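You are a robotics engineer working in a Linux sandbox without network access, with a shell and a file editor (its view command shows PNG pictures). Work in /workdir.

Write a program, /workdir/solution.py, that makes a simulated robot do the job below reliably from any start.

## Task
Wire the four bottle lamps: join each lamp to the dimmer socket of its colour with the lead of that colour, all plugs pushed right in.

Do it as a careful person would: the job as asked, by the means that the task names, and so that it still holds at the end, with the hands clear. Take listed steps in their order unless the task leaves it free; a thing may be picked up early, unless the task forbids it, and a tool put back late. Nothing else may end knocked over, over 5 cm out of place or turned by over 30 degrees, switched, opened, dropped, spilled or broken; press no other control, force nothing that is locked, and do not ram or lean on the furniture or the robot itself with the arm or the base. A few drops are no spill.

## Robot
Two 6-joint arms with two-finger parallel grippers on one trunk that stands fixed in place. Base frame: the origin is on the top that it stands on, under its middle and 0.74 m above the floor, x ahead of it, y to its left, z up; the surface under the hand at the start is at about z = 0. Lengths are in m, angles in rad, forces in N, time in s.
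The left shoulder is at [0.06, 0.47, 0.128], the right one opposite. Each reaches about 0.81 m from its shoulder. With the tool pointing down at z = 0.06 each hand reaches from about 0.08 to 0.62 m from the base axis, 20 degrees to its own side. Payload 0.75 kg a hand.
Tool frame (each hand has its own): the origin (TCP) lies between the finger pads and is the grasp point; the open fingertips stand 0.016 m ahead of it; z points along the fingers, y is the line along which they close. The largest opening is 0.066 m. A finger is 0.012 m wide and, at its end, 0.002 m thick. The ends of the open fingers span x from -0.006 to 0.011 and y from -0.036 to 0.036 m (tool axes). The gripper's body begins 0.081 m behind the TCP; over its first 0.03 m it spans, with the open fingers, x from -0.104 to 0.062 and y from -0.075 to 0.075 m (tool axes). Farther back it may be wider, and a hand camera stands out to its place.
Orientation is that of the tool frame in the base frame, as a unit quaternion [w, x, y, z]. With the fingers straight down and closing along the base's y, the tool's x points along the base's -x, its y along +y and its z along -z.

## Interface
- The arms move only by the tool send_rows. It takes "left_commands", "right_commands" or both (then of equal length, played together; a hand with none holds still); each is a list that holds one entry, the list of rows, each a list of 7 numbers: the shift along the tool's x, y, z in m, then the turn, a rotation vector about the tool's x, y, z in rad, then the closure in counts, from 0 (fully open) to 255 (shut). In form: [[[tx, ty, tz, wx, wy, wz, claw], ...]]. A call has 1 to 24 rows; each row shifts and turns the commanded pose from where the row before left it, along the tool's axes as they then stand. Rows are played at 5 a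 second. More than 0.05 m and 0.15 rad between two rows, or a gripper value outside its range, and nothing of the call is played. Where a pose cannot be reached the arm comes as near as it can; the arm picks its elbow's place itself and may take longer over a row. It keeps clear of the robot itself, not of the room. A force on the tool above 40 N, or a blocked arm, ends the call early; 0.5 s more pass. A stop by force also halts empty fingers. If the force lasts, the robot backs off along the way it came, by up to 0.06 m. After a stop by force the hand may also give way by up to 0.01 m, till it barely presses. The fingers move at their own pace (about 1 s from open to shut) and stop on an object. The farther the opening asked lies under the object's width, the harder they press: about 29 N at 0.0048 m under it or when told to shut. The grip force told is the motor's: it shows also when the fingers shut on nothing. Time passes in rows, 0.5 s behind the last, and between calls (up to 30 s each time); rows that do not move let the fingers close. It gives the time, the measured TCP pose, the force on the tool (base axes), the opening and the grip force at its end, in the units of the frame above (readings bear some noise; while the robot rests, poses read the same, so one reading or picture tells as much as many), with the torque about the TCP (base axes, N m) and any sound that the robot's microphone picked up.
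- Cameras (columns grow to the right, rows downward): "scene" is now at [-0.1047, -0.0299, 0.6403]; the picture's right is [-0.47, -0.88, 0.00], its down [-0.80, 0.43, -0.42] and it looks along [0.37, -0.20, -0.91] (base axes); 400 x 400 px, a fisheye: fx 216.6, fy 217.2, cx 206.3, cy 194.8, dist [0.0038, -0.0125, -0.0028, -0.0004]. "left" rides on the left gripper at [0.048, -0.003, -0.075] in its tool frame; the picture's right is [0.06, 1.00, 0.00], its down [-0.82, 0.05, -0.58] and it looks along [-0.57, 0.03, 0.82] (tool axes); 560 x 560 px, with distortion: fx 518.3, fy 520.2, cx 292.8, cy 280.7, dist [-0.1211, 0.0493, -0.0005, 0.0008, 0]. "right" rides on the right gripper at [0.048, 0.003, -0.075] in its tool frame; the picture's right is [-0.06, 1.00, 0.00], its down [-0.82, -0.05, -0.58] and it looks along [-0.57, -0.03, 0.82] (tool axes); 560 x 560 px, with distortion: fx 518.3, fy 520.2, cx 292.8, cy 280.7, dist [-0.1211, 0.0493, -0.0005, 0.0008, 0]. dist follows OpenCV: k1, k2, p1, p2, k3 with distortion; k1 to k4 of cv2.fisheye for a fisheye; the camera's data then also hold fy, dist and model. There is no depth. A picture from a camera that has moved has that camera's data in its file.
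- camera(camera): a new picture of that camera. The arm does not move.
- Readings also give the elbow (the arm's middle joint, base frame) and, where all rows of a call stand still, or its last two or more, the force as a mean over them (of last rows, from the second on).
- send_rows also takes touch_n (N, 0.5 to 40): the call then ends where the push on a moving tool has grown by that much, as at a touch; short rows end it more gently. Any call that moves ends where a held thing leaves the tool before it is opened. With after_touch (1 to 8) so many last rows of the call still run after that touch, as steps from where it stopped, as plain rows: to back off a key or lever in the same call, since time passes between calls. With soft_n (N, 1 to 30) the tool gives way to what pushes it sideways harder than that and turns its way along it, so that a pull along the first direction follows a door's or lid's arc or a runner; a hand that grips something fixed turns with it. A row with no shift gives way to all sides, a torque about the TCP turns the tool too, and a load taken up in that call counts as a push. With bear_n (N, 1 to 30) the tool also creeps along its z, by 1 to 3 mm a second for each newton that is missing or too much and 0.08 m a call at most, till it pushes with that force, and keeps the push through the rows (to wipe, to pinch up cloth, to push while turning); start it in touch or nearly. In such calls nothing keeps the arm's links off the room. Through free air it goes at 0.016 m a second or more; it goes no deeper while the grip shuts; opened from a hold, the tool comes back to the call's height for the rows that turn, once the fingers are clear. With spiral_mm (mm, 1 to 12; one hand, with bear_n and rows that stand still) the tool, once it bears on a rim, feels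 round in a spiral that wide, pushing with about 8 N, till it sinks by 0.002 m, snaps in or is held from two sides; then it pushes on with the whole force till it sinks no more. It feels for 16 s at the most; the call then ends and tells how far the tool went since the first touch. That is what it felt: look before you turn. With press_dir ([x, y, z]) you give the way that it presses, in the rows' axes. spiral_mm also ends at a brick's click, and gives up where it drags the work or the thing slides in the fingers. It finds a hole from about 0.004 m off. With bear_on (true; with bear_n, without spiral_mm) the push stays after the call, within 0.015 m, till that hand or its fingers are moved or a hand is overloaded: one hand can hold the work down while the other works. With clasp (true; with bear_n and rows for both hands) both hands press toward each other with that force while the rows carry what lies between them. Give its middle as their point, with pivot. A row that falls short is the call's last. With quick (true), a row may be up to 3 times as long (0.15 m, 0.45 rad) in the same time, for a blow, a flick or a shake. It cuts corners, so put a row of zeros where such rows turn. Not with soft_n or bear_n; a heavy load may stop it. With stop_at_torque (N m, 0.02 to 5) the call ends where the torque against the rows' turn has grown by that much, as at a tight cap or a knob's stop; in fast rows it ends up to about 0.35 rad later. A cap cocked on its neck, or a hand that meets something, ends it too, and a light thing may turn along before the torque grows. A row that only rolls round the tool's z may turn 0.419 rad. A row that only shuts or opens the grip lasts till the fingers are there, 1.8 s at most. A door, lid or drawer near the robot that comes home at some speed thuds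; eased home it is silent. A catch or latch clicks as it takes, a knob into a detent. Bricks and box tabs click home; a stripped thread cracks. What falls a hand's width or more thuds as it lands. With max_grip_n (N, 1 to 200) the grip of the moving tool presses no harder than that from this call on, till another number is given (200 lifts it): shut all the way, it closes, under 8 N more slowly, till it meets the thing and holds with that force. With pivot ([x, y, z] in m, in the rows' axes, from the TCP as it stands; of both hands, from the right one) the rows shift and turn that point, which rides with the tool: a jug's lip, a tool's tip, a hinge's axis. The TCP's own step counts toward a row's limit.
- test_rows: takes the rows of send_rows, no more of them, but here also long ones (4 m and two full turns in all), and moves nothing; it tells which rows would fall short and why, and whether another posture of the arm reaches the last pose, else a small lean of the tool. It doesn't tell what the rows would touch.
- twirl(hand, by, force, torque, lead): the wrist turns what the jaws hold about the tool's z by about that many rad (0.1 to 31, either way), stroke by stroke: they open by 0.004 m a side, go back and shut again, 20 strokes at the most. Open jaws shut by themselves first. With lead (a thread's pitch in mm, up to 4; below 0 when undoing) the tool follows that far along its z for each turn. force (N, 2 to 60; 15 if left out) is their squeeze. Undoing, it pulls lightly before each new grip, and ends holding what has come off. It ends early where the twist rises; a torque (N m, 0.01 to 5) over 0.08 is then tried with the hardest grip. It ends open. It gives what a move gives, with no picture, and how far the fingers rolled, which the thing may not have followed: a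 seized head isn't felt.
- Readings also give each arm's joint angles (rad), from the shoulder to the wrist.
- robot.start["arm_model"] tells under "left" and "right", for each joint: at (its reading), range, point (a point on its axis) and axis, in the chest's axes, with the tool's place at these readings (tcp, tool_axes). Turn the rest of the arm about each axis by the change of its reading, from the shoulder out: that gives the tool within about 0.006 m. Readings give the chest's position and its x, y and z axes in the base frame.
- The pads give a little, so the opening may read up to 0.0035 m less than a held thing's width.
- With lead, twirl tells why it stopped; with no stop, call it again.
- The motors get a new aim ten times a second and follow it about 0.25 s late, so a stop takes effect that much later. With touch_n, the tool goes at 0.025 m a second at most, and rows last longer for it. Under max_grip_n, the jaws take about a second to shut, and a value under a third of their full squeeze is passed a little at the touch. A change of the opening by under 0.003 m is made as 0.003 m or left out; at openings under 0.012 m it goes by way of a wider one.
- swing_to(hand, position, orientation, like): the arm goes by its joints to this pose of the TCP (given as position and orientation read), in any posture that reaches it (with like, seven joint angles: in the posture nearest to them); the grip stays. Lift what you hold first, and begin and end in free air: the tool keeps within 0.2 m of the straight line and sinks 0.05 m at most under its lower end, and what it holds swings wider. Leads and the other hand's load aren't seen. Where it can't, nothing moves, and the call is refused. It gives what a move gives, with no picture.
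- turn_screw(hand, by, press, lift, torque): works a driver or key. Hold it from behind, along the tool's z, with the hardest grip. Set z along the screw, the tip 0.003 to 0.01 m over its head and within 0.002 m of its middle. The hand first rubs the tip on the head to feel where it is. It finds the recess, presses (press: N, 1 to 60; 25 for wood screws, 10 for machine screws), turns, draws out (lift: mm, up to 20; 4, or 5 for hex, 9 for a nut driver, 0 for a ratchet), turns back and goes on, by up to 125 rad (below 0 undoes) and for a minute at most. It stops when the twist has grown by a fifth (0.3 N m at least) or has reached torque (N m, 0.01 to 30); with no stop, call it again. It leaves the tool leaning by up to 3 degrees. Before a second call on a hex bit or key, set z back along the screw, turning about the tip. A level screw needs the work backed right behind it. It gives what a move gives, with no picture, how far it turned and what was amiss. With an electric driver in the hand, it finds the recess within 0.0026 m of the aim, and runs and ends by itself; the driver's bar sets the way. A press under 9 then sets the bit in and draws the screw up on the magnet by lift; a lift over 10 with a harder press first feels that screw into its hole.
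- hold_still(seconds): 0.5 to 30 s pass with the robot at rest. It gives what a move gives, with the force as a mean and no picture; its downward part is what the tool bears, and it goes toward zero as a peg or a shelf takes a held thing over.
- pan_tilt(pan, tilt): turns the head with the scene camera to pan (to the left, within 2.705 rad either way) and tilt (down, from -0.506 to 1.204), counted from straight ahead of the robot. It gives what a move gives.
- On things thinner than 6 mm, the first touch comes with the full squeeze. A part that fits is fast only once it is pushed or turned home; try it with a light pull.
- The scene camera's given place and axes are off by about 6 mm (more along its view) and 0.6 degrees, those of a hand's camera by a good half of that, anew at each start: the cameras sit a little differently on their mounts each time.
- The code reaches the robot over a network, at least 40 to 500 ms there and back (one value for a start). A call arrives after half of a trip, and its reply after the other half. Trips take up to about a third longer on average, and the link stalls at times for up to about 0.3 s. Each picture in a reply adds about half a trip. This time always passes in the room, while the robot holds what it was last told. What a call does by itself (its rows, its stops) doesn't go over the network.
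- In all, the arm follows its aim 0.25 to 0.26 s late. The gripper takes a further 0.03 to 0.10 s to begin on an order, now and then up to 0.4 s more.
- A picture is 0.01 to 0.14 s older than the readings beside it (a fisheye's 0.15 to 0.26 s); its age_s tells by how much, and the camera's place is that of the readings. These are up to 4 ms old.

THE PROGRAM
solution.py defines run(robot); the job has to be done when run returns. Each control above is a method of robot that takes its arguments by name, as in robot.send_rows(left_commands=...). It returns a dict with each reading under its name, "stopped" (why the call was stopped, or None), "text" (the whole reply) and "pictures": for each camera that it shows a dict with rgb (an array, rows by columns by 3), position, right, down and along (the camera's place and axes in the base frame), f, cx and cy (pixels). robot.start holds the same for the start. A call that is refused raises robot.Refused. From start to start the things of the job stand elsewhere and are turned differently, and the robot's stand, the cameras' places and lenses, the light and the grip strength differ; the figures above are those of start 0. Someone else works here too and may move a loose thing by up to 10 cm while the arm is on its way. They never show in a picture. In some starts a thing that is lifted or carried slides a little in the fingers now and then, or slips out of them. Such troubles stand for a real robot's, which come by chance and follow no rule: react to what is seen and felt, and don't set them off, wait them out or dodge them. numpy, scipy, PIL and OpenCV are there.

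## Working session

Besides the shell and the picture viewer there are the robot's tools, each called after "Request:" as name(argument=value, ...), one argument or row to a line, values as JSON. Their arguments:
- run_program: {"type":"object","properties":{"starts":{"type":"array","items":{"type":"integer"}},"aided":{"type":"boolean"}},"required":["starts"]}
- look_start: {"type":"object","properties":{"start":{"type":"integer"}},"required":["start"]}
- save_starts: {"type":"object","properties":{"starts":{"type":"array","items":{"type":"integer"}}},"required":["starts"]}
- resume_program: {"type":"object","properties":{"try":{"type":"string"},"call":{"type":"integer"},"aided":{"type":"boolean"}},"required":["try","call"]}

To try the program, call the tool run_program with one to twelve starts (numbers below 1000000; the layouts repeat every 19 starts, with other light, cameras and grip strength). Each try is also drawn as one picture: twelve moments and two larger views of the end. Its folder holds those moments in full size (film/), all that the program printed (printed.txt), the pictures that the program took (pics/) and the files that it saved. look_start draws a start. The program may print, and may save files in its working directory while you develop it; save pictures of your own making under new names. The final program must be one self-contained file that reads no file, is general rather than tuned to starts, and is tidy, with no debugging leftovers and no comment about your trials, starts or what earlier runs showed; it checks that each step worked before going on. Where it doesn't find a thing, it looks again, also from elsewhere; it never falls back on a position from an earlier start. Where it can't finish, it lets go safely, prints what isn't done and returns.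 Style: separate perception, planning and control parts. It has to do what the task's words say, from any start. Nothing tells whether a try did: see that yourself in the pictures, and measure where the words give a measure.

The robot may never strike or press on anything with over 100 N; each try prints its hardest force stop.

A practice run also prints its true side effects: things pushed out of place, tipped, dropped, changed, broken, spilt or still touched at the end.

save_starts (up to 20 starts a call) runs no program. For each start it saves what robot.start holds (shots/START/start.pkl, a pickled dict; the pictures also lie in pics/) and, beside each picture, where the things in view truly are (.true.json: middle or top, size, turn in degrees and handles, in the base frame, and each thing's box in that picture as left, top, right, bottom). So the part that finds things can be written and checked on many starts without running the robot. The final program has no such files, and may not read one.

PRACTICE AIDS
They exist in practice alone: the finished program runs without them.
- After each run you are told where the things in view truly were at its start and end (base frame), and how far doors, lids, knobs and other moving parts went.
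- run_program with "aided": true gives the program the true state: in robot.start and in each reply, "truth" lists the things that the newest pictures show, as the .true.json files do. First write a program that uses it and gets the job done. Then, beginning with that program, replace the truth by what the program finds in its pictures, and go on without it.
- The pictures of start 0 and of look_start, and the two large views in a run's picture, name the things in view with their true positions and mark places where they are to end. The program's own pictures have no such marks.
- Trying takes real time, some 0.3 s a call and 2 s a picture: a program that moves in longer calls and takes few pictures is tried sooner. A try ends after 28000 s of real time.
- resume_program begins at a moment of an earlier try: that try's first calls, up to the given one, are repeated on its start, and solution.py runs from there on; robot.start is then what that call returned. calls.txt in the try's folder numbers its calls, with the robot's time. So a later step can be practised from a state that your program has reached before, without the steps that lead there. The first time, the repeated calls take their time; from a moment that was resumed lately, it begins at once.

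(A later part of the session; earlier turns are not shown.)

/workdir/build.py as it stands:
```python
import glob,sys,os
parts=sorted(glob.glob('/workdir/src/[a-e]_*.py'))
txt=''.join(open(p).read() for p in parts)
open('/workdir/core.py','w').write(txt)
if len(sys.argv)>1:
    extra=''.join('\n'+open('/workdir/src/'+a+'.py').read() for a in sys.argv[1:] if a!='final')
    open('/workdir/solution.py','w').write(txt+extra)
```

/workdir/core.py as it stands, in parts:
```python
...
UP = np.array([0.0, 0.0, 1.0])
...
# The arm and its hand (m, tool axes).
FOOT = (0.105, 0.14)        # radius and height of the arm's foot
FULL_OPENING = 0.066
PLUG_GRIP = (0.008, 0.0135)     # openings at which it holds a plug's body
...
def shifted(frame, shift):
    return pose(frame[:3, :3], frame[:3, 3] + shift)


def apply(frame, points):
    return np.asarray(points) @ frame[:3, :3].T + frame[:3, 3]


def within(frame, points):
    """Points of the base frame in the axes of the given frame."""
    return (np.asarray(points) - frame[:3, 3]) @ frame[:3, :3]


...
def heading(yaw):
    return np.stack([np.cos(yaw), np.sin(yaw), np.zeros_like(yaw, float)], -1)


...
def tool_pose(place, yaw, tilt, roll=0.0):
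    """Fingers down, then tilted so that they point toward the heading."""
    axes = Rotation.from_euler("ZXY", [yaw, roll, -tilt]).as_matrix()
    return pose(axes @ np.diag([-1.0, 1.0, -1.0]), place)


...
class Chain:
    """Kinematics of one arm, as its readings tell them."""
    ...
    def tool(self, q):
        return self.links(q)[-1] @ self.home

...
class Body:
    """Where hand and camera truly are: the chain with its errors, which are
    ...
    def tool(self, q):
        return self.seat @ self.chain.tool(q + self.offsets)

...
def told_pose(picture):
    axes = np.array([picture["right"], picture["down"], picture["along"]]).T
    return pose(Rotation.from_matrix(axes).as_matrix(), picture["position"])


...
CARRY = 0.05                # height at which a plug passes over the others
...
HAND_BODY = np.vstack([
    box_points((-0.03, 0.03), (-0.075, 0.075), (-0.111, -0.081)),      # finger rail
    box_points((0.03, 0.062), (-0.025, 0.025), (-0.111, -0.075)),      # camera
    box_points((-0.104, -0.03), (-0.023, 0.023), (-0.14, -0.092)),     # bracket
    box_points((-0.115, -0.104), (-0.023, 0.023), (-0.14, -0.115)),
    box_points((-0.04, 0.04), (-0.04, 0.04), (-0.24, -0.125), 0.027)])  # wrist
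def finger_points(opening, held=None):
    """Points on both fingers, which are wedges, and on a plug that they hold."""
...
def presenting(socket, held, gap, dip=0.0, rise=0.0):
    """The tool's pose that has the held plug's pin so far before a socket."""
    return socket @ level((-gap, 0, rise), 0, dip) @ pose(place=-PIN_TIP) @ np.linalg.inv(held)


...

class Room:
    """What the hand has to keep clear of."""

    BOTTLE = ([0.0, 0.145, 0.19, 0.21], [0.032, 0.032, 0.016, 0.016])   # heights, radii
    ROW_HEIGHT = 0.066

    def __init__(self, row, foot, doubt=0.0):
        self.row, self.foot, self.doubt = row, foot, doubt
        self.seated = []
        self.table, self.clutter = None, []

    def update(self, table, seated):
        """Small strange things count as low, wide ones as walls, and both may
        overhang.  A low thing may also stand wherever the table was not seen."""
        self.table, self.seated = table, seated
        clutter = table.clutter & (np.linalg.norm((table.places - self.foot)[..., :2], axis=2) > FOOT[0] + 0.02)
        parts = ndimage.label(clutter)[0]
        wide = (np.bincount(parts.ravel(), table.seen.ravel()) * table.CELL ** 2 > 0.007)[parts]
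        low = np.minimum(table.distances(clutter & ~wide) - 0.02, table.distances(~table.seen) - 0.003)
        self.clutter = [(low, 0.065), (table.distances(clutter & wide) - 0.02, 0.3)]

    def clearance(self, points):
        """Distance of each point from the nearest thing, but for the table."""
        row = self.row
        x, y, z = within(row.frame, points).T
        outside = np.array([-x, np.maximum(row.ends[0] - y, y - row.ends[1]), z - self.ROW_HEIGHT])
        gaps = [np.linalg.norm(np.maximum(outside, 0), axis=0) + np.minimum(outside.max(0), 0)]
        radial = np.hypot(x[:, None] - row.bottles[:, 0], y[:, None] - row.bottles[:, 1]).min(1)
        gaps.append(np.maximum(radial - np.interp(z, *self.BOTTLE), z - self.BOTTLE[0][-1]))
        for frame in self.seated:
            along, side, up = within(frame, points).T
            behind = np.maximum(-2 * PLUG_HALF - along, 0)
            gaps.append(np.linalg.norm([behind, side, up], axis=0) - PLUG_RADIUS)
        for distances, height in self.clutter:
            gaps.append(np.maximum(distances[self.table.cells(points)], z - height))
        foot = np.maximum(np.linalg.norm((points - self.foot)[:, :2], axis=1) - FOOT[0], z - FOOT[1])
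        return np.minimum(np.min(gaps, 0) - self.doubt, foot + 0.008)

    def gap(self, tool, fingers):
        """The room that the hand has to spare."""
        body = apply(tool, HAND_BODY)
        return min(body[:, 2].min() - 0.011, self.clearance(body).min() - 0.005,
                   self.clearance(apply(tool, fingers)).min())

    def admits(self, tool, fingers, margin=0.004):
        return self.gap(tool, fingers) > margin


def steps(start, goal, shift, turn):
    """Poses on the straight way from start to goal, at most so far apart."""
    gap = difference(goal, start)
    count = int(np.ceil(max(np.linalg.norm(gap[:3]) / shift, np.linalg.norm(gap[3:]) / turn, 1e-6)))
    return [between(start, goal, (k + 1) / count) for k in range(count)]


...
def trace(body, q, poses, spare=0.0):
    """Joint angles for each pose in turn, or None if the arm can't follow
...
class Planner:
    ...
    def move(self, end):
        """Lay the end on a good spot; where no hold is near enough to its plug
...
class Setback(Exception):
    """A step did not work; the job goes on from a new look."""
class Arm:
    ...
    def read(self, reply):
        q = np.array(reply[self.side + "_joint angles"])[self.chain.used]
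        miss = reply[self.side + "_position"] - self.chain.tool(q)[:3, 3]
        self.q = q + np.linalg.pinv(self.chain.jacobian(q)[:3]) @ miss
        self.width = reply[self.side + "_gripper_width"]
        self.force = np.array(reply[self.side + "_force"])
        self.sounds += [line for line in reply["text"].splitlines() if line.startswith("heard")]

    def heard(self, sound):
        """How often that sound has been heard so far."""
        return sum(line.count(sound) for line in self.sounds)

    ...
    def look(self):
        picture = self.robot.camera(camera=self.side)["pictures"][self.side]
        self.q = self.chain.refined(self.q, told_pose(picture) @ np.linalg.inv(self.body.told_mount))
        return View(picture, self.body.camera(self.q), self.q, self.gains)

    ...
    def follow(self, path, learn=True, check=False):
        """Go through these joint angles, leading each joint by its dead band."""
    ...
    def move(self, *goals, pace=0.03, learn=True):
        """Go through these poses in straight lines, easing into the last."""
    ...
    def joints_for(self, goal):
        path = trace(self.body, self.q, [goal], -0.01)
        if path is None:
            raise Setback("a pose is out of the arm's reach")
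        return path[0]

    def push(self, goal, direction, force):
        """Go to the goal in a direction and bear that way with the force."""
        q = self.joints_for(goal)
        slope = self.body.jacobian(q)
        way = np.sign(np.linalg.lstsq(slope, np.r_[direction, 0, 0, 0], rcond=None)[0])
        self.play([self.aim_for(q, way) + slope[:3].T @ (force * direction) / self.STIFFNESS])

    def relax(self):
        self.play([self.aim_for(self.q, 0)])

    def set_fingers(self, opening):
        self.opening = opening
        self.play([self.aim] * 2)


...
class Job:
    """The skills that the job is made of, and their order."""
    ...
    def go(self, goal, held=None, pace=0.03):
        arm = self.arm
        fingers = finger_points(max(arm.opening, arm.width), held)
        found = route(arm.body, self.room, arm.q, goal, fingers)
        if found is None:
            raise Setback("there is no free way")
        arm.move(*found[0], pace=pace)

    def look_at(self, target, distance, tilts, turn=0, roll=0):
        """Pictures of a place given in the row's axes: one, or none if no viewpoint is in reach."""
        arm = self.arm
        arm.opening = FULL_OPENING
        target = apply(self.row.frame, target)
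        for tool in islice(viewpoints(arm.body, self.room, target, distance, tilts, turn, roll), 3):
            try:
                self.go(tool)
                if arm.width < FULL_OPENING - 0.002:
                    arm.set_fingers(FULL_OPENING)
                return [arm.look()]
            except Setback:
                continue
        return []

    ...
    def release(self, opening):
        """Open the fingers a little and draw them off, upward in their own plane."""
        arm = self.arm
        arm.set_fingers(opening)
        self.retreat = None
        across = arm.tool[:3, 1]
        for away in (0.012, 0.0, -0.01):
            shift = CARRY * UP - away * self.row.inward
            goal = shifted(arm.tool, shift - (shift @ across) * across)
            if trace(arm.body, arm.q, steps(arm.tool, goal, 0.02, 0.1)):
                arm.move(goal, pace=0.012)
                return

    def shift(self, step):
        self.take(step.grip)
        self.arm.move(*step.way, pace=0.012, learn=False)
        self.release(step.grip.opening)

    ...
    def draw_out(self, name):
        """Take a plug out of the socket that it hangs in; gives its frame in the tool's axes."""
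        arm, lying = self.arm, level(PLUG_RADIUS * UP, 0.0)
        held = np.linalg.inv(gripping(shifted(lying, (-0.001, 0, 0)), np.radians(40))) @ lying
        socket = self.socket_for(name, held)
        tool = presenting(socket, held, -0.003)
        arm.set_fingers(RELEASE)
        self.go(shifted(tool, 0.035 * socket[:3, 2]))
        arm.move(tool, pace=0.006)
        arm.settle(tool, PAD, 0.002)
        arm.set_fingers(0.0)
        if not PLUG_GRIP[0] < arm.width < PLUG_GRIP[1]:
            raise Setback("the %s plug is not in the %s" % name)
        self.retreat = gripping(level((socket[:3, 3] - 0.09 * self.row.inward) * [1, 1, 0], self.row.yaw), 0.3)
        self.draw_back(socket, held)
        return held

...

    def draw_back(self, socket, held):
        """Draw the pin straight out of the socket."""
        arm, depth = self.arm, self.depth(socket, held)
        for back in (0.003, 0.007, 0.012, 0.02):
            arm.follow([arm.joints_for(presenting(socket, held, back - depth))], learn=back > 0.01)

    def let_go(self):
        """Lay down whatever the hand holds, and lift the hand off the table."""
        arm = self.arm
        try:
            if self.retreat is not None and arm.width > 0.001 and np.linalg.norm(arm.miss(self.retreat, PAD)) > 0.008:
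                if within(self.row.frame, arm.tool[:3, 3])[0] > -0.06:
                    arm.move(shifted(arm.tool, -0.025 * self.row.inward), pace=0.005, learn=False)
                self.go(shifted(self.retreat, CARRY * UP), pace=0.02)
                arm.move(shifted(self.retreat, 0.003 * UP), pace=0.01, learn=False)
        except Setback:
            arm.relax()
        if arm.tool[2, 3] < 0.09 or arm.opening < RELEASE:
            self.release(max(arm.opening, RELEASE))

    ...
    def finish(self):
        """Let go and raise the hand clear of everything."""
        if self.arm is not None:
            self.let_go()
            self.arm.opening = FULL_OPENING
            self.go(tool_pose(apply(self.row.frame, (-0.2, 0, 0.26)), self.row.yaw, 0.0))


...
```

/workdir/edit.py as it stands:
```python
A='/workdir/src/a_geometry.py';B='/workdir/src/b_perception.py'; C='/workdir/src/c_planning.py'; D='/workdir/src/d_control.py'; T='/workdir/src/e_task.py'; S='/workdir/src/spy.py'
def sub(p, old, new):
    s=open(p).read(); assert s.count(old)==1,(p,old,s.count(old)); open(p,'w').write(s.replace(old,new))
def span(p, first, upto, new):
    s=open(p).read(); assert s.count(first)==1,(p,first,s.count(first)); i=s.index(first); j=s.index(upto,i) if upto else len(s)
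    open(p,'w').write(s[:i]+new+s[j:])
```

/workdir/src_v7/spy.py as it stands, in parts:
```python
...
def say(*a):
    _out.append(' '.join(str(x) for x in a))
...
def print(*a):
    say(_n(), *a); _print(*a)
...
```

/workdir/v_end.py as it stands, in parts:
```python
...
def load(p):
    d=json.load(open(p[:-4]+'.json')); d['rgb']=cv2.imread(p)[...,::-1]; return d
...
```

```bash
cd /workdir && cat > t_self.py <<'E'
import pickle,glob,sys,numpy as np
from core import *
np.set_printoptions(precision=3,suppress=True,linewidth=160)
for pat in sys.argv[1:]:
  for r in sorted(glob.glob('runs/%s_*/log.pkl'%pat)):
    L=pickle.load(open(r,'rb')); st=L['start']
    cal=[l for l in L['log'] if l['tag']=='cal']
    if not cal: continue
    ch=Chain(st,'right'); b=Body(ch,np.linalg.inv(ch.home)@told_pose(st['pictures']['right']),cal[-1]['errors'])
    foot=ch.points[0]; N=heading(np.radians(np.arange(0,360,45)))
    best={'foot':(9,),'upper':(9,),'trunk':(9,)}
    for i,(name,kw,c) in enumerate(L['calls']):
        if 'right_joint angles' not in c: continue
        q=np.array(c['right_joint angles'])[ch.used]; T=b.tool(q)
        p=apply(T,np.vstack([finger_points(c['right_gripper_width']),HAND_BODY]))
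        d=np.maximum(((p-foot)@N.T).max(1)-0.102,p[:,2]-0.079).min()
        if d<best['foot'][0]: best['foot']=(d,i+1)
        sh=ch.shoulder; el=np.array(c['right_elbow']); u=el-sh; t=np.clip((p-sh)@u/(u@u),0,1)
        dd=np.linalg.norm(p-sh-t[:,None]*u,axis=1); k=dd.argmin()
        if dd[k]<best['upper'][0]: best['upper']=(dd[k],i+1,t[k],within(T,p[k]))
        d=np.linalg.norm(p[:,:2],axis=1).min()
        if d<best['trunk'][0]: best['trunk']=(d,i+1)
    print(r.split('/')[1],'foot %.3f @%d'%best['foot'],'upper %.3f @%d t%.2f %s'%best['upper'],'trunk %.3f @%d'%best['trunk'])
E
python3 t_self.py 021 022 023 024 025 026 029 034
```

```text
021_start20006 foot 0.028 @28 upper 0.102 @26 t0.25 [ 0.04 -0.04 -0.24] trunk 0.114 @115
024_start20001 foot 0.021 @106 upper 0.084 @400 t0.17 [ 0.04  0.04 -0.24] trunk 0.105 @339
024_start20006 foot 0.043 @17 upper 0.120 @471 t0.22 [ 0.04 -0.04 -0.24] trunk 0.123 @30
024_start30000 foot 0.040 @17 upper 0.112 @456 t0.21 [ 0.04 -0.04 -0.24] trunk 0.124 @65
024_start30006 foot 0.040 @199 upper 0.116 @17 t0.00 [ 0.062  0.025 -0.111] trunk 0.119 @34
024_start30009 foot 0.044 @17 upper 0.116 @17 t0.00 [ 0.062  0.025 -0.111] trunk 0.118 @371
024_start30019 foot 0.048 @16 upper 0.119 @22 t0.28 [ 0.04 -0.04 -0.24] trunk 0.122 @67
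024_start30022 foot 0.049 @16 upper 0.118 @22 t0.28 [ 0.04 -0.04 -0.24] trunk 0.131 @526
024_start30026 foot 0.036 @270 upper 0.109 @271 t0.25 [ 0.04 -0.04 -0.24] trunk 0.121 @31
024_start30028 foot 0.042 @17 upper 0.107 @53 t0.27 [ 0.04 -0.04 -0.24] trunk 0.113 @406
024_start30031 foot 0.035 @58 upper 0.116 @400 t0.22 [ 0.04  0.04 -0.24] trunk 0.118 @34
024_start30032 foot 0.027 @64 upper 0.107 @64 t0.24 [ 0.04 -0.04 -0.24] trunk 0.119 @31
024_start30036 foot 0.004 @250 upper 0.094 @248 t0.20 [-0.115  0.023 -0.115] trunk 0.115 @172
025_start30001 foot 0.038 @285 upper 0.108 @29 t0.26 [ 0.04 -0.04 -0.24] trunk 0.115 @407
025_start30002 foot 0.044 @22 upper 0.121 @22 t0.00 [ 0.062  0.013 -0.111] trunk 0.101 @83
026_start31001 foot 0.012 @524 upper 0.105 @353 t0.22 [-0.115  0.023 -0.115] trunk 0.129 @202
026_start31002 foot 0.020 @106 upper 0.106 @108 t0.07 [-0.03   0.075 -0.081] trunk 0.106 @507
026_start31003 foot 0.024 @345 upper 0.099 @418 t0.19 [ 0.04  0.04 -0.24] trunk 0.125 @34
026_start31004 foot 0.037 @352 upper 0.118 @405 t0.27 [ 0.04 -0.04 -0.24] trunk 0.125 @30
026_start31005 foot 0.022 @106 upper 0.113 @23 t0.27 [ 0.04 -0.04 -0.24] trunk 0.117 @266
026_start31006 foot 0.036 @396 upper 0.088 @423 t0.17 [ 0.04 -0.04 -0.24] trunk 0.115 @199
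026_start31007 foot 0.043 @16 upper 0.123 @489 t0.23 [ 0.04 -0.04 -0.24] trunk 0.125 @66
026_start31008 foot 0.040 @17 upper 0.125 @17 t0.00 [ 0.062  0.025 -0.111] trunk 0.129 @30
026_start31009 foot 0.045 @16 upper 0.129 @16 t0.00 [ 0.062  0.013 -0.111] trunk 0.107 @393
026_start31010 foot 0.041 @17 upper 0.120 @394 t0.22 [ 0.04  0.04 -0.24] trunk 0.130 @385
026_start31011 foot 0.047 @16 upper 0.125 @16 t0.00 [ 0.062  0.025 -0.111] trunk 0.112 @479
026_start31012 foot 0.009 @293 upper 0.099 @243 t0.19 [ 0.04  0.04 -0.24] trunk 0.136 @30
029_start40016 foot 0.045 @17 upper 0.119 @363 t0.22 [ 0.04  0.04 -0.24] trunk 0.130 @33
029_start40027 foot 0.018 @110 upper 0.085 @370 t0.17 [ 0.04 -0.04 -0.24] trunk 0.108 @350
034_start41006 foot 0.017 @278 upper 0.099 @226 t0.19 [ 0.04  0.04 -0.24] trunk 0.131 @33
```

```bash
cd /workdir && sed -n 145,175p src/b_perception.py; cat t_replan.py | head -60; cat t_dry2.py | head -70
```

```text
    def merit(choice):
        length, width = np.linalg.svd(choice[:, :2] - choice[:, :2].mean(0))[1]
        return choice[:, 3].sum() - 8 * length - 100 * width

    return max(np.array(list(product(*patches))), key=merit)[:, :3]


def find_table_side(view, foot):
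    """How far the table reaches out beyond an arm's foot, in the head camera's view."""
    lit = view.value > 0.1
    places, colours = view.on_plane(np.argwhere(lit)[:, ::-1], 0 * UP), cv2.blur(view.image, (3, 3))[lit]
    ahead, outward = places[:, 0] - foot[0], (places[:, 1] - foot[1]) * np.sign(foot[1])
    tint, strip = colours / colours.sum(1, keepdims=True), (ahead > 0.14) & (ahead < 0.39)
    table = np.linalg.norm(tint - np.median(tint[strip & (np.abs(outward + 0.1) < 0.2)], 0), axis=1) < 0.06
    for far in np.arange(FOOT[0], 0.3, 0.004):
        band = table[strip & (np.abs(outward - far) < 0.008)]
        if band.sum() <= 0.4 * len(band):
            break
    return far


def find_sockets(view):
    """The pixel of each empty socket's hole, under (colour, 'lamp' or 'dimmer')."""
    found = {}
    for colour, mask in view.masks.items():
        filled = ndimage.binary_fill_holes(mask)
        faces, holes = ndimage.label(filled)[0], ndimage.label(filled & ~mask)[0]
        for number, box in enumerate(ndimage.find_objects(holes), 1):
            box = tuple(slice(max(s.start - 3, 0), s.stop + 3) for s in box)
            hole = holes[box] == number
            if not 4 <= hole.sum() <= 4000:
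import glob,re,sys,time
from multiprocessing import Pool
import offline
from offline import *
def one(run):
    L=open('runs/%s/trace.txt'%run).read().splitlines(); out=[]; n=0
    for a,b in zip(L,L[1:]):
        m=re.match(r'\[(\d+)\] ends',a)
        if not m: continue
        n+=1
        try:
            job=job_at(run,int(m.group(1))); S._out.clear(); t=time.process_time(); job.plan(job.views); new=S._out[-1]; t=time.process_time()-t
        except Exception as e: new=repr(e); t=0
        key=lambda s:re.sub(r' open \d+| cost.*','',s)
        if key(new)!=key(b) or t>25: out.append('%s %s t%.0f\n   old%s\n   new%s'%(run,m.group(1),t,re.sub(r' open \d+| cost \S+|\[[^\]]*\] (?=\[)','',b)[6:],re.sub(r' open \d+| cost \S+|\[[^\]]*\] (?=\[)','',new)[4:]))
    return n,out
if __name__=='__main__':
    runs=[d[5:] for g in sys.argv[1:] for d in sorted(glob.glob('runs/%s*'%g))]
    R=Pool(2).map(one,runs,1)
    sys.stdout.write('%d plans\n'%sum(r[0] for r in R)+'\n'.join(l for r in R for l in r[1])+'\n')
import pickle,sys,time
from core import *
np.set_printoptions(precision=2,suppress=True,linewidth=200)
def dry(s,room=None):
    st=pickle.load(open('/workdir/shots/%d/start.pkl'%s,'rb'))
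    class R: start=st; Refused=KeyError
    job=Job(R); job.find_row(); arm=job.arm
    if room: arm.chain.side_room=room
    arm.rows_n=0
    def follow(path,learn=True,check=False): arm.q=path[-1]; arm.rows_n+=len(path)
    arm.follow=follow; arm.set_fingers=lambda o:None
    arm.look=lambda:'%d:%d/%d'%(arm.tool[1,3]*100,np.degrees(wrap(yaw_of(-arm.tool[:3,0])-job.row.yaw)),np.degrees(np.arcsin(-arm.tool[2,0])))
    return job
def exact(job):
    y=-0.16 if job.row.frame[1,3]>-0.18 else -0.21
    job.sockets={(c,k):np.array([0.42,y+d,0.032]) for c,a,b in(('pink',.225,.018),('yellow',.135,.054),('blue',-.135,-.054),('green',-.225,-.018)) for k,d in(('lamp',a),('dimmer',b))}
    job.set_row(np.array([v for k,v in job.sockets.items() if k[1]=='lamp']),0)
if __name__=='__main__':
  for s,room in((13,0.3),(13,None),(13,0.115),(1,None),(10,None)):
    job=dry(s,room); print(s,job.arm.chain.side_room)
    print([job.look_at((-0.07,y,0),0.36,(0,10,20)) for y in job.sweep(-0.04,4)],job.arm.rows_n); exact(job); job.room.doubt=0.01
    print([job.look_at((-0.02,y,0.03),0.22,(35,28,20),t,r) for y,t,r in zip(job.sweep(-0.05,6),(20,-10,15,-15,0,10),(0,-12,12,-8,12,-6))],job.arm.rows_n)
    job.room.doubt=0
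    for b in(0,0,0.04,0.08): print(job.survey(b),job.arm.rows_n)
    for tilt in(40,30,20):
      lying=level(PLUG_RADIUS*UP,0.); held=np.linalg.inv(gripping(lying,np.radians(tilt)))@lying; o=[]
      for n in job.sockets:
        try:
            so=job.socket_for(n,held); job.go(shifted(inspecting(so,held),0.02*UP),held); o.append('%s%s %d'%(n[0][0],n[1][0],np.degrees(np.arcsin(so[2,1]))))
        except Setback as e: o.append('%s%s X %s'%(n[0][0],n[1][0],str(e)[4:12]))
      print(tilt,o)
```

```bash
cd /workdir && cat src/short.py src/weak.py && python3 - <<'E'
from edit import *
sub(A,'''FOOT = (0.105, 0.14)        # radius and height of the arm's foot
''','''FOOT_RADIUS = 0.105
''')
sub(B,'np.arange(FOOT[0], 0.3, 0.004)','np.arange(FOOT_RADIUS, 0.3, 0.004)')
sub(C,'> FOOT[0] + 0.02)','> FOOT_RADIUS + 0.02)')
sub(C,'''    ROW_HEIGHT = 0.066
''','''    FOOT = ([0.088, 0.1, 0.14], [0.114, 0.097, 0.097])                  # over its corners, then the shoulder
    ROW_HEIGHT = 0.066
''')
sub(C,'''        gaps.append(np.maximum(radial - np.interp(z, *self.BOTTLE), z - self.BOTTLE[0][-1]))
''','''        gaps.append(beyond_column(radial, z, *self.BOTTLE))
''')
sub(C,'''        foot = np.maximum(np.linalg.norm((points - self.foot)[:, :2], axis=1) - FOOT[0], z - FOOT[1])
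        return np.minimum(np.min(gaps, 0) - self.doubt, foot + 0.008)
''','''        foot = beyond_column(np.linalg.norm((points - self.foot)[:, :2], axis=1), z, *self.FOOT)
        return np.minimum(np.min(gaps, 0) - self.doubt, foot)
''')
sub(C,'''class Room:
''','''def beyond_column(radial, z, heights, radii):
    """How far points lie outside a round thing with this outline."""
    return np.maximum(radial - np.interp(z, heights, radii), z - heights[-1])


class Room:
''')
sub(T,'''    def look_at(self, target''','''    def go_open(self, goal):
        """Go to the goal and open the fingers: on the way, unless it begins too near to something."""
        arm = self.arm
        if self.room.admits(arm.tool, finger_points(FULL_OPENING)):
            arm.opening = FULL_OPENING
        self.go(goal)
        if arm.width < FULL_OPENING - 0.002:
            arm.set_fingers(FULL_OPENING)

    def look_at(self, target''')
sub(T,'''        arm.opening = FULL_OPENING
        target = apply''','''        target = apply''')
sub(T,'''                self.go(tool)
                if arm.width < FULL_OPENING - 0.002:
                    arm.set_fingers(FULL_OPENING)
                return [arm.look()]
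''','''                self.go_open(tool)
                return [arm.look()]
''')
sub(T,'''            self.arm.opening = FULL_OPENING
            self.go(tool_pose(''','''            self.go_open(tool_pose(''')
span(T,'''        across = arm.tool[:3, 1]
''','''    def shift(self, step):''','''        across, fingers = arm.tool[:3, 1], finger_points(opening)
        shifts = [CARRY * UP - away * self.row.inward for away in (0.012, 0.0, -0.01)]
        goals = [shifted(arm.tool, shift - (shift @ across) * across) for shift in shifts]
        goals = [goal for goal in goals if trace(arm.body, arm.q, steps(arm.tool, goal, 0.02, 0.1))]
        if goals:
            arm.move(max(goals, key=lambda goal: min(self.room.gap(goal, fingers), 0.008)), pace=0.012)

''')
span(T,'''    def draw_back(self, socket, held):''','''    def let_go(self):''','''    def draw_back(self, socket, held, most):
        """Draw the pin straight out of the socket.  One that binds against so
        hard a pull is left hanging there, to be taken anew."""
        arm, depth = self.arm, self.depth(socket, held)
        for back in (0.003, 0.007, 0.012, 0.02):
            arm.follow([arm.joints_for(presenting(socket, held, back - depth))], learn=back > 0.01)
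            if arm.force @ self.row.inward > most:
                arm.relax()
                self.retreat = None
                raise Setback("a pin binds in its socket")

''')
sub(T,'''        self.draw_back(socket, held)
        return held''','''        self.draw_back(socket, held, 38)
        return held''')
sub(T,'''        self.draw_back(socket, held)
        return False''','''        self.draw_back(socket, held, 25)
        return False''')
E
python3 build.py dev spy && diff -ru src_v7 src | grep -v '^Only' | head -150; grep -n "def __init__" -A22 src/b_perception.py | grep -n -i "frame" | head
```

```text
Job.MOST_STEPS = 3

_ins = Job.insert
def _weak(job, *a):
    job.PUSHES = (0, 4, 4)
    try: return _ins(job, *a) or False
    finally: del job.PUSHES
Job.insert = _weak
Job.MOST_STEPS = 9
diff -ru src_v7/a_geometry.py src/a_geometry.py
--- src_v7/a_geometry.py	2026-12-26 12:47:38.475784318 +0000
+++ src/a_geometry.py	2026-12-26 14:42:46.966129427 +0000
@@ -33,7 +33,7 @@
 ARCH = ([0.03, 0.17], [0.033, 0.003])   # a plugged cord's height by its distance from the row
 
 # The arm and its hand (m, tool axes).
-FOOT = (0.105, 0.14)        # radius and height of the arm's foot
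+FOOT_RADIUS = 0.105
 FULL_OPENING = 0.066
 PLUG_GRIP = (0.008, 0.0135)     # openings at which it holds a plug's body
 CORD_GRIP = (0.001, 0.007)
diff -ru src_v7/b_perception.py src/b_perception.py
--- src_v7/b_perception.py	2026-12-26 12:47:38.477494096 +0000
+++ src/b_perception.py	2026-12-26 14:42:46.967076034 +0000
@@ -156,7 +156,7 @@
     ahead, outward = places[:, 0] - foot[0], (places[:, 1] - foot[1]) * np.sign(foot[1])
     tint, strip = colours / colours.sum(1, keepdims=True), (ahead > 0.14) & (ahead < 0.39)
     table = np.linalg.norm(tint - np.median(tint[strip & (np.abs(outward + 0.1) < 0.2)], 0), axis=1) < 0.06
-    for far in np.arange(FOOT[0], 0.3, 0.004):
+    for far in np.arange(FOOT_RADIUS, 0.3, 0.004):
         band = table[strip & (np.abs(outward - far) < 0.008)]
         if band.sum() <= 0.4 * len(band):
             break
diff -ru src_v7/c_planning.py src/c_planning.py
--- src_v7/c_planning.py	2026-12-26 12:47:38.475858678 +0000
+++ src/c_planning.py	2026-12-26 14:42:46.970229397 +0000
@@ -63,10 +63,16 @@
     return presenting(socket, held, 0.045, np.radians(18), 0.004)
 
 
+def beyond_column(radial, z, heights, radii):
+    """How far points lie outside a round thing with this outline."""
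+    return np.maximum(radial - np.interp(z, heights, radii), z - heights[-1])
+
+
 class Room:
     """What the hand has to keep clear of."""
 
     BOTTLE = ([0.0, 0.145, 0.19, 0.21], [0.032, 0.032, 0.016, 0.016])   # heights, radii
+    FOOT = ([0.088, 0.1, 0.14], [0.114, 0.097, 0.097])                  # over its corners, then the shoulder
     ROW_HEIGHT = 0.066
 
     def __init__(self, row, foot, doubt=0.0):
@@ -78,7 +84,7 @@
         """Small strange things count as low, wide ones as walls, and both may
         overhang.  A low thing may also stand wherever the table was not seen."""
         self.table, self.seated = table, seated
-        clutter = table.clutter & (np.linalg.norm((table.places - self.foot)[..., :2], axis=2) > FOOT[0] + 0.02)
+        clutter = table.clutter & (np.linalg.norm((table.places - self.foot)[..., :2], axis=2) > FOOT_RADIUS + 0.02)
         parts = ndimage.label(clutter)[0]
         wide = (np.bincount(parts.ravel(), table.seen.ravel()) * table.CELL ** 2 > 0.007)[parts]
         low = np.minimum(table.distances(clutter & ~wide) - 0.02, table.distances(~table.seen) - 0.003)
@@ -91,15 +97,15 @@
         outside = np.array([-x, np.maximum(row.ends[0] - y, y - row.ends[1]), z - self.ROW_HEIGHT])
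         gaps = [np.linalg.norm(np.maximum(outside, 0), axis=0) + np.minimum(outside.max(0), 0)]
         radial = np.hypot(x[:, None] - row.bottles[:, 0], y[:, None] - row.bottles[:, 1]).min(1)
-        gaps.append(np.maximum(radial - np.interp(z, *self.BOTTLE), z - self.BOTTLE[0][-1]))
+        gaps.append(beyond_column(radial, z, *self.BOTTLE))
         for frame in self.seated:
             along, side, up = within(frame, points).T
             behind = np.maximum(-2 * PLUG_HALF - along, 0)
             gaps.append(np.linalg.norm([behind, side, up], axis=0) - PLUG_RADIUS)
         for distances, height in self.clutter:
             gaps.append(np.maximum(distances[self.table.cells(points)], z - height))
-        foot = np.maximum(np.linalg.norm((points - self.foot)[:, :2], axis=1) - FOOT[0], z - FOOT[1])
-        return np.minimum(np.min(gaps, 0) - self.doubt, foot + 0.008)
+        foot = beyond_column(np.linalg.norm((points - self.foot)[:, :2], axis=1), z, *self.FOOT)
+        return np.minimum(np.min(gaps, 0) - self.doubt, foot)
 
     def gap(self, tool, fingers):
         """The room that the hand has to spare."""
diff -ru src_v7/e_task.py src/e_task.py
--- src_v7/e_task.py	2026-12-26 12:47:38.477583987 +0000
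+++ src/e_task.py	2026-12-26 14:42:46.973105719 +0000
@@ -27,16 +27,22 @@
             raise Setback("there is no free way")
         arm.move(*found[0], pace=pace)
 
+    def go_open(self, goal):
+        """Go to the goal and open the fingers: on the way, unless it begins too near to something."""
+        arm = self.arm
+        if self.room.admits(arm.tool, finger_points(FULL_OPENING)):
+            arm.opening = FULL_OPENING
+        self.go(goal)
+        if arm.width < FULL_OPENING - 0.002:
+            arm.set_fingers(FULL_OPENING)
+
     def look_at(self, target, distance, tilts, turn=0, roll=0):
         """Pictures of a place given in the row's axes: one, or none if no viewpoint is in reach."""
         arm = self.arm
-        arm.opening = FULL_OPENING
         target = apply(self.row.frame, target)
         for tool in islice(viewpoints(arm.body, self.room, target, distance, tilts, turn, roll), 3):
             try:
-                self.go(tool)
-                if arm.width < FULL_OPENING - 0.002:
-                    arm.set_fingers(FULL_OPENING)
+                self.go_open(tool)
                 return [arm.look()]
             except Setback:
                 continue
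@@ -188,13 +194,12 @@
         arm = self.arm
         arm.set_fingers(opening)
         self.retreat = None
-        across = arm.tool[:3, 1]
-        for away in (0.012, 0.0, -0.01):
-            shift = CARRY * UP - away * self.row.inward
-            goal = shifted(arm.tool, shift - (shift @ across) * across)
-            if trace(arm.body, arm.q, steps(arm.tool, goal, 0.02, 0.1)):
-                arm.move(goal, pace=0.012)
-                return
+        across, fingers = arm.tool[:3, 1], finger_points(opening)
+        shifts = [CARRY * UP - away * self.row.inward for away in (0.012, 0.0, -0.01)]
+        goals = [shifted(arm.tool, shift - (shift @ across) * across) for shift in shifts]
+        goals = [goal for goal in goals if trace(arm.body, arm.q, steps(arm.tool, goal, 0.02, 0.1))]
+        if goals:
+            arm.move(max(goals, key=lambda goal: min(self.room.gap(goal, fingers), 0.008)), pace=0.012)
 
     def shift(self, step):
         self.take(step.grip)
@@ -228,7 +233,7 @@
         if not PLUG_GRIP[0] < arm.width < PLUG_GRIP[1]:
             raise Setback("the %s plug is not in the %s" % name)
         self.retreat = gripping(level((socket[:3, 3] - 0.09 * self.row.inward) * [1, 1, 0], self.row.yaw), 0.3)
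-        self.draw_back(socket, held)
+        self.draw_back(socket, held, 38)
         return held
 
     def inspect(self, colour, socket, held):
@@ -269,7 +274,7 @@
         arm.settle(presenting(socket, held, 0.001), apply(held, PIN_TIP), 0.002)
         if self.push_home(socket, held, most):
             return True
-        self.draw_back(socket, held)
+        self.draw_back(socket, held, 25)
         return False
 
     def depth(self, socket, held):
@@ -292,11 +297,16 @@
             arm.relax()
         return arm.heard("snap") > snaps and arm.heard("pop") == pops
 
-    def draw_back(self, socket, held):
-        """Draw the pin straight out of the socket."""
+    def draw_back(self, socket, held, most):
+        """Draw the pin straight out of the socket.  One that binds against so
+        hard a pull is left hanging there, to be taken anew."""
         arm, depth = self.arm, self.depth(socket, held)
55:226-        self.frame = level(middle, self.yaw)
56:227-        self.bottles = within(self.frame, lamp_sockets)[:, :2] + [self.BOTTLE_BACK, 0]
61:232-        """The frame of a plug that is right in."""
65:236-def plug_outline(view, frame, flanks):
78:443-        self.places = apply(row.frame, np.stack(np.meshgrid(x, y, ARCH[1][-1], indexing="ij"), -1)[:, :, 0])
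89:454-            for frame in seated[colour]:
90:455-                aside = np.abs(y - within(row.frame, frame[:3, 3])[1])
```

```bash
cd /workdir && python3 - <<'E'
import glob,re,pickle,numpy as np
for t in sorted(glob.glob('runs/0[12]*/trace.txt')):
    ns=[int(m.group(1)) for m in re.finditer(r'\[(\d+)\] push FAIL',open(t).read())]
    if not ns: continue
    L=pickle.load(open(t.replace('trace.txt','log.pkl'),'rb'))
    for n in ns: print(t.split('/')[1],n,[round(c[2]['right_force'][0]) for c in L['calls'][n-1:n+4] if 'right_force' in c[2]])
E
timeout 200 python3 t_dry2.py | cut -c1-170
```

```text
011_start2 70 [-16, 7, -1, 3]
011_start2 81 [-14, 6, 0, 3]
011_start2 92 [-13, 6, 0, 3]
011_start2 103 [-8, 6, -4, 1]
011_start2 113 [-12, 6, 0, 2]
011_start2 123 [-10, 6, 5, -6]
011_start2 172 [-13, 5, 0]
011_start2 185 [-15, 6, 0]
011_start2 236 [-10, 6, -1, 0]
011_start2 278 [-23, -2, 6, -2]
011_start2 325 [-15, 5, -1, 2]
011_start2 335 [-9, 6, -1]
011_start2 346 [-14, 4, 0, 1]
011_start2 356 [-10, 6, 0, 2]
011_start2 366 [-16, 6, 0, 1]
011_start2 376 [-14, 6, 5]
011_start2 426 [-13, 5, -1, 4]
011_start2 437 [-11, 4, -5, 2]
011_start2 447 [-11, 7, -1]
011_start2 459 [-13, 7, -4, 3]
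011_start2 470 [-14, 5, 0, 6]
011_start2 481 [-10, 6, 4]
011_start2 529 [-19, 9, -1]
011_start2 541 [-17, 8, -7]
011_start2 552 [-14, 6, -4]
011_start2 563 [-13, 6, -6]
011_start2 574 [-24, 7, -6, 6]
011_start2 584 [-18, 7, 6]
011_start2 632 [-16, 8, -7]
011_start2 643 [-16, 8, -6]
011_start2 699 [-14, 6, 0, 2]
011_start2 709 [-13, 6, -2, 1]
011_start2 719 [-13, 5, -1, 2]
011_start2 729 [-14, 6, 2]
011_start2 741 [-14, 6, 0, 2]
011_start2 751 [-15, 7, 5]
012_start10 314 [-22, 0, 5, 0]
012_start2 213 [-34, -3, 8, 1]
012_start8 167 [-31, -4, 6, 0]
012_start8 435 [-29, -8, 6, -1]
012_start8 449 [-24, -1, 7, -1]
012_start8 465 [-35, -4, 5, -1]
012_start8 514 [-19, 3, 5, -1]
012_start8 643 [-25, -2, 6, -1]
013_start4 301 [-18, 2, 8, 0]
013_start5 115 [-24, 0, 6, -1]
015_start16 442 [2, 9, 7, 6, 6]
016_start24 365 [-3, 9, 6, 5, 6]
017_start27 108 [5, 10, 8, 8, 8]
017_start34 431 [4, 8, 8, 8, 9]
017_start34 451 [-2, 14, 8, 9, 10]
017_start36 483 [5, 16, 24, 30, 6]
018_start4042 533 [2, 2, 8, 7, 5]
018_start4042 553 [-1, 1, 9, 6, 9]
019_start101 109 [3, -6, 7, 7, 6]
019_start104 131 [1, -4, 6, 6, 6]
019_start107 336 [4, 1, 6, 8, 8]
019_start107 437 [0, -4, 4, 2, 5]
019_start113 70 [-2, -4, 6, 6, 6]
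019_start113 121 [0, 2, 6, 7, 7]
024_start30022 73 [-4, 7, 6, 4, 6]
024_start30036 75 [2, 2, 7, 7, 8]
026_start31004 168 [4, 13, 18, 7, 6]
026_start31007 156 [-1, 9, 6, 6, 7]
026_start31007 301 [2, 12, 7, 7, 8]
026_start31010 158 [5, 16, 21, 6, 5]
029_start40027 439 [1, 11, 8, 7, 8]
13 0.3
[['-35:0/0'], ['-21:0/0'], ['-7:0/0'], ['0:30/0']] 31
[['1:20/27'], ['0:-5/19'], ['-15:6/34'], ['-15:-9/34'], ['-29:-8/34'], ['-35:0/34']] 75
['-48:0/-11', '-35:0/-12', '-21:0/-12', '-8:0/-12', '-4:60/-12'] 118
['-4:60/-12', '-8:0/-12', '-21:0/-12', '-35:0/-12', '-48:0/-11'] 154
['-48:0/-11', '-35:0/-12', '-21:0/-12', '-8:0/-12', '0:30/-12'] 186
['-8:0/-22', '-21:0/-12', '-35:0/-12', '-48:0/-11'] 215
40 ['pl 0', 'pd 0', 'yl 0', 'yd 0', 'bl 0', 'bd 0', 'gl -12', 'gd 0']
30 ['pl X pink plu', 'pd 0', 'yl 24', 'yd 0', 'bl -24', 'bd 0', 'gl 24', 'gd 0']
20 ['pl X pink plu', 'pd 0', 'yl X yellow p', 'yd 0', 'bl X blue plu', 'bd 0', 'gl X green pl', 'gd 0']
13 0.12700000000000003
[['-43:30/0'], ['-21:0/0'], ['-7:0/0'], ['0:30/0']] 36
[['1:20/27'], ['0:-5/19'], ['-15:6/34'], ['-15:-9/34'], ['-25:-23/34'], ['-31:-15/34']] 79
['-48:0/-11', '-35:0/-22', '-21:0/-12', '-8:0/-12', '-4:60/-12'] 129
['-4:60/-12', '-8:0/-12', '-21:0/-12', '-35:0/-22', '-48:0/-11'] 165
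['-48:0/-11', '-35:0/-22', '-21:0/-12', '-8:0/-12', '0:30/-12'] 197
['-8:0/-22', '-19:-14/-12', '-45:45/0', '-48:0/-11'] 245
40 ['pl 0', 'pd 0', 'yl 0', 'yd 0', 'bl 0', 'bd 0', 'gl -12', 'gd 0']
30 ['pl X pink plu', 'pd 0', 'yl 24', 'yd 0', 'bl -24', 'bd 0', 'gl 24', 'gd 0']
20 ['pl X pink plu', 'pd 0', 'yl X yellow p', 'yd 0', 'bl X blue plu', 'bd 0', 'gl X green pl', 'gd 0']
13 0.115
[['-43:30/0'], ['-21:0/0'], ['-7:0/0'], ['0:30/0']] 40
[['1:20/27'], ['0:-5/19'], ['-15:6/34'], ['-15:-9/34'], ['-25:-23/34'], ['-31:-15/34']] 83
['-48:0/-11', '-35:0/-22', '-21:0/-12', '-8:0/-12', '-4:60/-12'] 133
['-4:60/-12', '-8:0/-12', '-21:0/-12', '-35:0/-22', '-48:0/-11'] 169
['-48:0/-11', '-35:0/-22', '-21:0/-12', '-8:0/-12', '0:30/-12'] 209
['-8:0/-22', '-21:0/-22', '-48:60/0', '-48:0/-11'] 256
40 ['pl 0', 'pd 0', 'yl 0', 'yd 0', 'bl 0', 'bd 0', 'gl -12', 'gd 0']
30 ['pl X pink plu', 'pd 0', 'yl 24', 'yd 0', 'bl -24', 'bd 0', 'gl 24', 'gd 0']
20 ['pl X pink plu', 'pd 0', 'yl X yellow p', 'yd 0', 'bl X blue plu', 'bd 0', 'gl X green pl', 'gd 0']
1 0.14700000000000005
[['-37:0/0'], ['-22:0/0'], ['-8:0/0'], ['1:15/0']] 27
[['1:20/28'], ['0:-5/19'], ['-15:6/34'], ['-16:-9/34'], ['-29:-8/34'], ['-35:0/34']] 70
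['-48:0/-12', '-35:0/-11', '-21:0/-11', '-8:0/-11', '-5:45/0'] 116
['-5:45/0', '-8:0/-11', '-21:0/-11', '-35:0/-11', '-48:0/-12'] 150
['-48:0/-12', '-35:0/-21', '-21:0/-11', '-8:0/-11', '0:30/-11'] 182
['-8:0/-21', '-21:0/-11', '-35:0/-21', '-48:0/-12'] 221
40 ['pl 0', 'pd 0', 'yl 0', 'yd 0', 'bl 0', 'bd 0', 'gl -12', 'gd 0']
30 ['pl X pink plu', 'pd 0', 'yl 24', 'yd 0', 'bl -24', 'bd 0', 'gl 24', 'gd 0']
20 ['pl X pink plu', 'pd 0', 'yl X yellow p', 'yd 0', 'bl X blue plu', 'bd 0', 'gl X green pl', 'gd 0']
10 0.17500000000000007
[['-41:0/0'], ['-26:0/0'], ['-12:0/0'], ['2:0/0']] 28
[['-3:20/35'], ['-4:-3/27'], ['-20:6/34'], ['-20:-9/34'], ['-34:-8/34'], ['-40:0/34']] 73
['-53:0/-12', '-39:0/-12', '-26:0/-12', '-13:0/-12', '0:0/-12', '0:60/0'] 123
['0:60/0', '0:0/-12', '-13:0/-12', '-26:0/-12', '-39:0/-12', '-53:0/-12'] 166
['-53:0/-12', '-39:0/-12', '-26:0/-12', '-13:0/-12', '0:0/-12'] 198
['0:0/-22', '-13:0/-12', '-26:0/-12', '-39:0/-22', '-53:0/-11'] 230
40 ['pl 0', 'pd 0', 'yl 0', 'yd 0', 'bl 0', 'bd 0', 'gl -12', 'gd 0']
30 ['pl X pink plu', 'pd 0', 'yl 24', 'yd 0', 'bl -24', 'bd 0', 'gl 24', 'gd 0']
20 ['pl X pink plu', 'pd 0', 'yl X yellow p', 'yd 0', 'bl X blue plu', 'bd 0', 'gl X green pl', 'gd 0']
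```

```bash
cd /workdir && timeout 570 python3 t_replan.py 024_start30036 024_start20001 026_start31001 026_start31002 026_start31003 026_start31005 026_start31012 029_start40027 034 | cut -c1-170
```

```text
100 plans
024_start30036 156 t5
   old pink dimmer MOVE run 0.20 tilt 30 flip 1 turn 0 [243.8 -49.8] -> [192.   36.9]
   newEP pink dimmer MOVE run 0.19 tilt 15 flip 1 turn 0 [245.6 -58.6] -> [188.4 -11.5]
024_start30036 234 t5
   old green lamp MOVE run 0.14 tilt 30 flip 1 turn 0 [ 217.6 -362.5] -> [ 191.3 -416.6]
   newEP green lamp MOVE run 0.14 tilt -15 flip 0 turn 0 [ 217.6 -362.4] -> [ 248.  -512.7]
024_start30036 270 t5
   old green lamp MOVE run 0.12 tilt 0 flip 0 turn 0 [ 226.7 -414.2] -> [ 254.7 -561.5]
   newEP green lamp MOVE run 0.12 tilt -15 flip 0 turn 0 [ 225.8 -414.2] -> [ 256.8 -561. ]
026_start31001 50 t5
   old green lamp MOVE run 0.05 tilt 30 flip 0 turn -24 [ 387.2 -486.7] -> [ 293.9 -451.9]
   newEP green lamp MOVE run 0.06 tilt 15 flip 0 turn -12 [ 368.6 -484.8] -> [ 283.5 -451.8]
026_start31001 128 t5
   old blue dimmer plug run 0.00 tilt 40 flip 0 turn 0 [ 378.4 -240.7]
   newEP green dimmer MOVE run 0.23 tilt -15 flip 0 turn 0 [ 230.3 -365.9] -> [ 172.2 -361.2]
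026_start31001 423 t4
   old green dimmer plug run 0.00 tilt 40 flip 0 turn 0 [ 304.6 -454.5]
   newEP green dimmer plug run 0.00 tilt 30 flip 0 turn 0 [ 304.6 -454.5]
026_start31001 515 t4
   old blue lamp plug run 0.00 tilt 40 flip 0 turn 0 [ 287.3 -422.4]
   newEP blue lamp plug run 0.00 tilt 30 flip 0 turn 0 [ 287.3 -422.4]
026_start31002 342 t5
   old yellow dimmer MOVE run 0.18 tilt 15 flip 1 turn 0 [ 260.7 -132.6] -> [234.5  13.9]
   newEP yellow dimmer MOVE run 0.15 tilt 15 flip 1 turn 0 [ 262.9 -161.5] -> [203.4 -58.6]
026_start31002 370 t4
   old pink lamp plug run 0.00 tilt 40 flip 0 turn 12 [308.8 129.3]
   newEP yellow dimmer MOVE run 0.15 tilt 15 flip 1 turn 0 [ 265.  -160.1] -> [205.4 -57.2]
026_start31002 450 t5
   old pink dimmer plug run 0.00 tilt 40 flip 0 turn 0 [355.8   4.2]
   newEP yellow dimmer MOVE run 0.15 tilt 15 flip 1 turn 0 [ 265.  -160.7] -> [205.5 -57.9]
026_start31002 494 t5
   oldTEP
   newEP yellow dimmer MOVE run 0.16 tilt 15 flip 0 turn 0 [ 260.6 -152.8] -> [234.2  -4. ]
026_start31003 50 t5
   old pink dimmer plug run 0.00 tilt 30 flip 0 turn 0 [ 260.3 -144.8]
   newEP yellow dimmer plug run 0.00 tilt 40 flip 0 turn 0 [380.3 -88.9]
026_start31003 255 t6
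   old pink lamp MOVE run 0.10 tilt 0 flip 0 turn 0 [ 198.5 -133.8] -> [ 228.1 -183. ]
   newEP pink lamp MOVE run 0.08 tilt 15 flip 0 turn 0 [ 211.3 -118.8] -> [ 279.4 -177.5]
026_start31003 287 t4
   old blue lamp plug run 0.00 tilt 40 flip 0 turn 0 [ 273.9 -299.7]
   newEP pink lamp plug run 0.00 tilt 40 flip 0 turn 24 [270.4 -94.9]
026_start31005 126 t5
   old green lamp MOVE run 0.09 tilt 0 flip 0 turn 0 [ 252.4 -452.3] -> [ 329.3 -581.8]
   newEP yellow lamp plug run 0.00 tilt 40 flip 0 turn 0 [ 325.4 -182. ]
026_start31005 157 t5
   old green lamp plug run 0.00 tilt 40 flip 0 turn 0 [ 378.6 -560. ]
   newEP yellow lamp plug run 0.00 tilt 40 flip 0 turn 0 [ 325.2 -181.8]
026_start31005 250 t6
   old pink dimmer MOVE run 0.19 tilt 15 flip 1 turn 0 [245.5 -59.1] -> [188.4 -12. ]
   newEP pink dimmer MOVE run 0.19 tilt 30 flip 1 turn 0 [245.2 -58.2] -> [188.9 -14.1]
026_start31012 281 t7
   old blue lamp MOVE run 0.18 tilt 42 flip 1 turn 0 [ 214.2 -445.2] -> [ 195.4 -333.7]
   newEP blue lamp MOVE run 0.18 tilt 30 flip 1 turn 12 [ 214.2 -445.1] -> [ 194.9 -331.8]
034_start41006 219 t4
   old green lamp plug run 0.00 tilt 40 flip 0 turn 12 [ 356.9 -470.3]
   newEP green dimmer plug run 0.00 tilt 40 flip 0 turn -12 [ 361.7 -376.6]
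```

```bash
cd /workdir && python3 - <<'E'
from edit import *
sub(T,'def draw_back(self, socket, held, most):','def draw_back(self, socket, held, most=np.inf):')
sub(T,'self.draw_back(socket, held, 38)','self.draw_back(socket, held)')
sub(T,'self.draw_back(socket, held, 25)','self.draw_back(socket, held, most=25)')
E
R="024_start30036 024_start20001 026_start31001 026_start31002 026_start31003 026_start31005 026_start31012 029_start40027 034"
mv src src_new && cp -r src_v7 src && python3 build.py dev spy && timeout 570 python3 t_replan.py $R | cut -c1-170 > /tmp/old.txt; rm -rf src && mv src_new src && python3 build.py dev spy; grep -v '^   old' /tmp/old.txt | sed 's/ t[0-9]*$//' | paste - - - | head -0; cat /tmp/old.txt | grep -v "^   old"
```

```text
100 plans
024_start30036 156 t5
   newEP pink dimmer MOVE run 0.19 tilt 15 flip 1 turn 0 [245.6 -58.6] -> [188.4 -11.5]
026_start31001 50 t5
   newEP green lamp MOVE run 0.06 tilt 15 flip 0 turn -12 [ 368.6 -484.8] -> [ 283.5 -451.8]
026_start31001 128 t5
   newEP green dimmer MOVE run 0.23 tilt 30 flip 1 turn 0 [ 230.3 -365.9] -> [ 186.  -400.5]
026_start31002 342 t5
   newEP yellow dimmer MOVE run 0.15 tilt 15 flip 1 turn 0 [ 262.9 -161.5] -> [203.4 -58.6]
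026_start31002 370 t5
   newEP yellow dimmer MOVE run 0.15 tilt 15 flip 1 turn 0 [ 265.  -160.1] -> [205.4 -57.2]
026_start31002 450 t5
   newEP yellow dimmer MOVE run 0.15 tilt 15 flip 1 turn 0 [ 265.  -160.7] -> [205.5 -57.9]
026_start31002 494 t5
   newEP yellow dimmer MOVE run 0.16 tilt 15 flip 0 turn 0 [ 260.6 -152.8] -> [234.2  -4. ]
026_start31003 50 t4
   newEP yellow dimmer plug run 0.00 tilt 40 flip 0 turn 0 [380.3 -88.9]
026_start31003 255 t6
   newEP pink lamp MOVE run 0.08 tilt 15 flip 0 turn 0 [ 211.3 -118.8] -> [ 279.4 -177.5]
026_start31003 287 t4
   newEP pink lamp plug run 0.00 tilt 40 flip 0 turn 24 [270.4 -94.9]
026_start31005 126 t5
   newEP yellow lamp plug run 0.00 tilt 40 flip 0 turn 0 [ 325.4 -182. ]
026_start31005 157 t4
   newEP yellow lamp plug run 0.00 tilt 40 flip 0 turn 0 [ 325.2 -181.8]
026_start31005 250 t6
   newEP pink dimmer MOVE run 0.19 tilt 30 flip 1 turn 0 [245.2 -58.2] -> [188.9 -14.1]
034_start41006 219 t4
   newEP green dimmer plug run 0.00 tilt 40 flip 0 turn -12 [ 361.7 -376.6]
```

```bash
cd /workdir && python3 - <<'E'
from edit import *
sub(C,'''    FOOT = ([0.088, 0.1, 0.14], [0.114, 0.097, 0.097])                  # over''','''    FOOT = ([0.088, 0.1, 0.132], [0.114, 0.097, 0.097])                 # over''')
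open('src/bind.py','w').write('''
_count = [0]
_home, _back = Job.push_home, Job.draw_back
def _weak_home(job, socket, held, most):
    _count[0] += 1
    if _count[0] not in (1, 4, 8):
        return _home(job, socket, held, most)
    arm = job.arm; snaps = arm.heard("snap")
    arm.push(presenting(socket, held, -0.0015), job.row.inward, 0)
    for force in (6, 11):
        if job.depth(socket, held) < 0.006:
            arm.push(presenting(socket, held, -job.depth(socket, held) - 0.0005), job.row.inward, force)
    arm.relax(); say('WEAK depth', job.depth(socket, held))
    job.forced = True
    return arm.heard("snap") > snaps
def _weak_back(job, socket, held, most=np.inf):
    forced, job.forced = getattr(job, 'forced', False), False
    return _back(job, socket, held, -99 if forced and most < 99 else most)
Job.push_home, Job.draw_back = _weak_home, _weak_back
''')
E
python3 build.py dev spy bind
```

```text
(no output)
```

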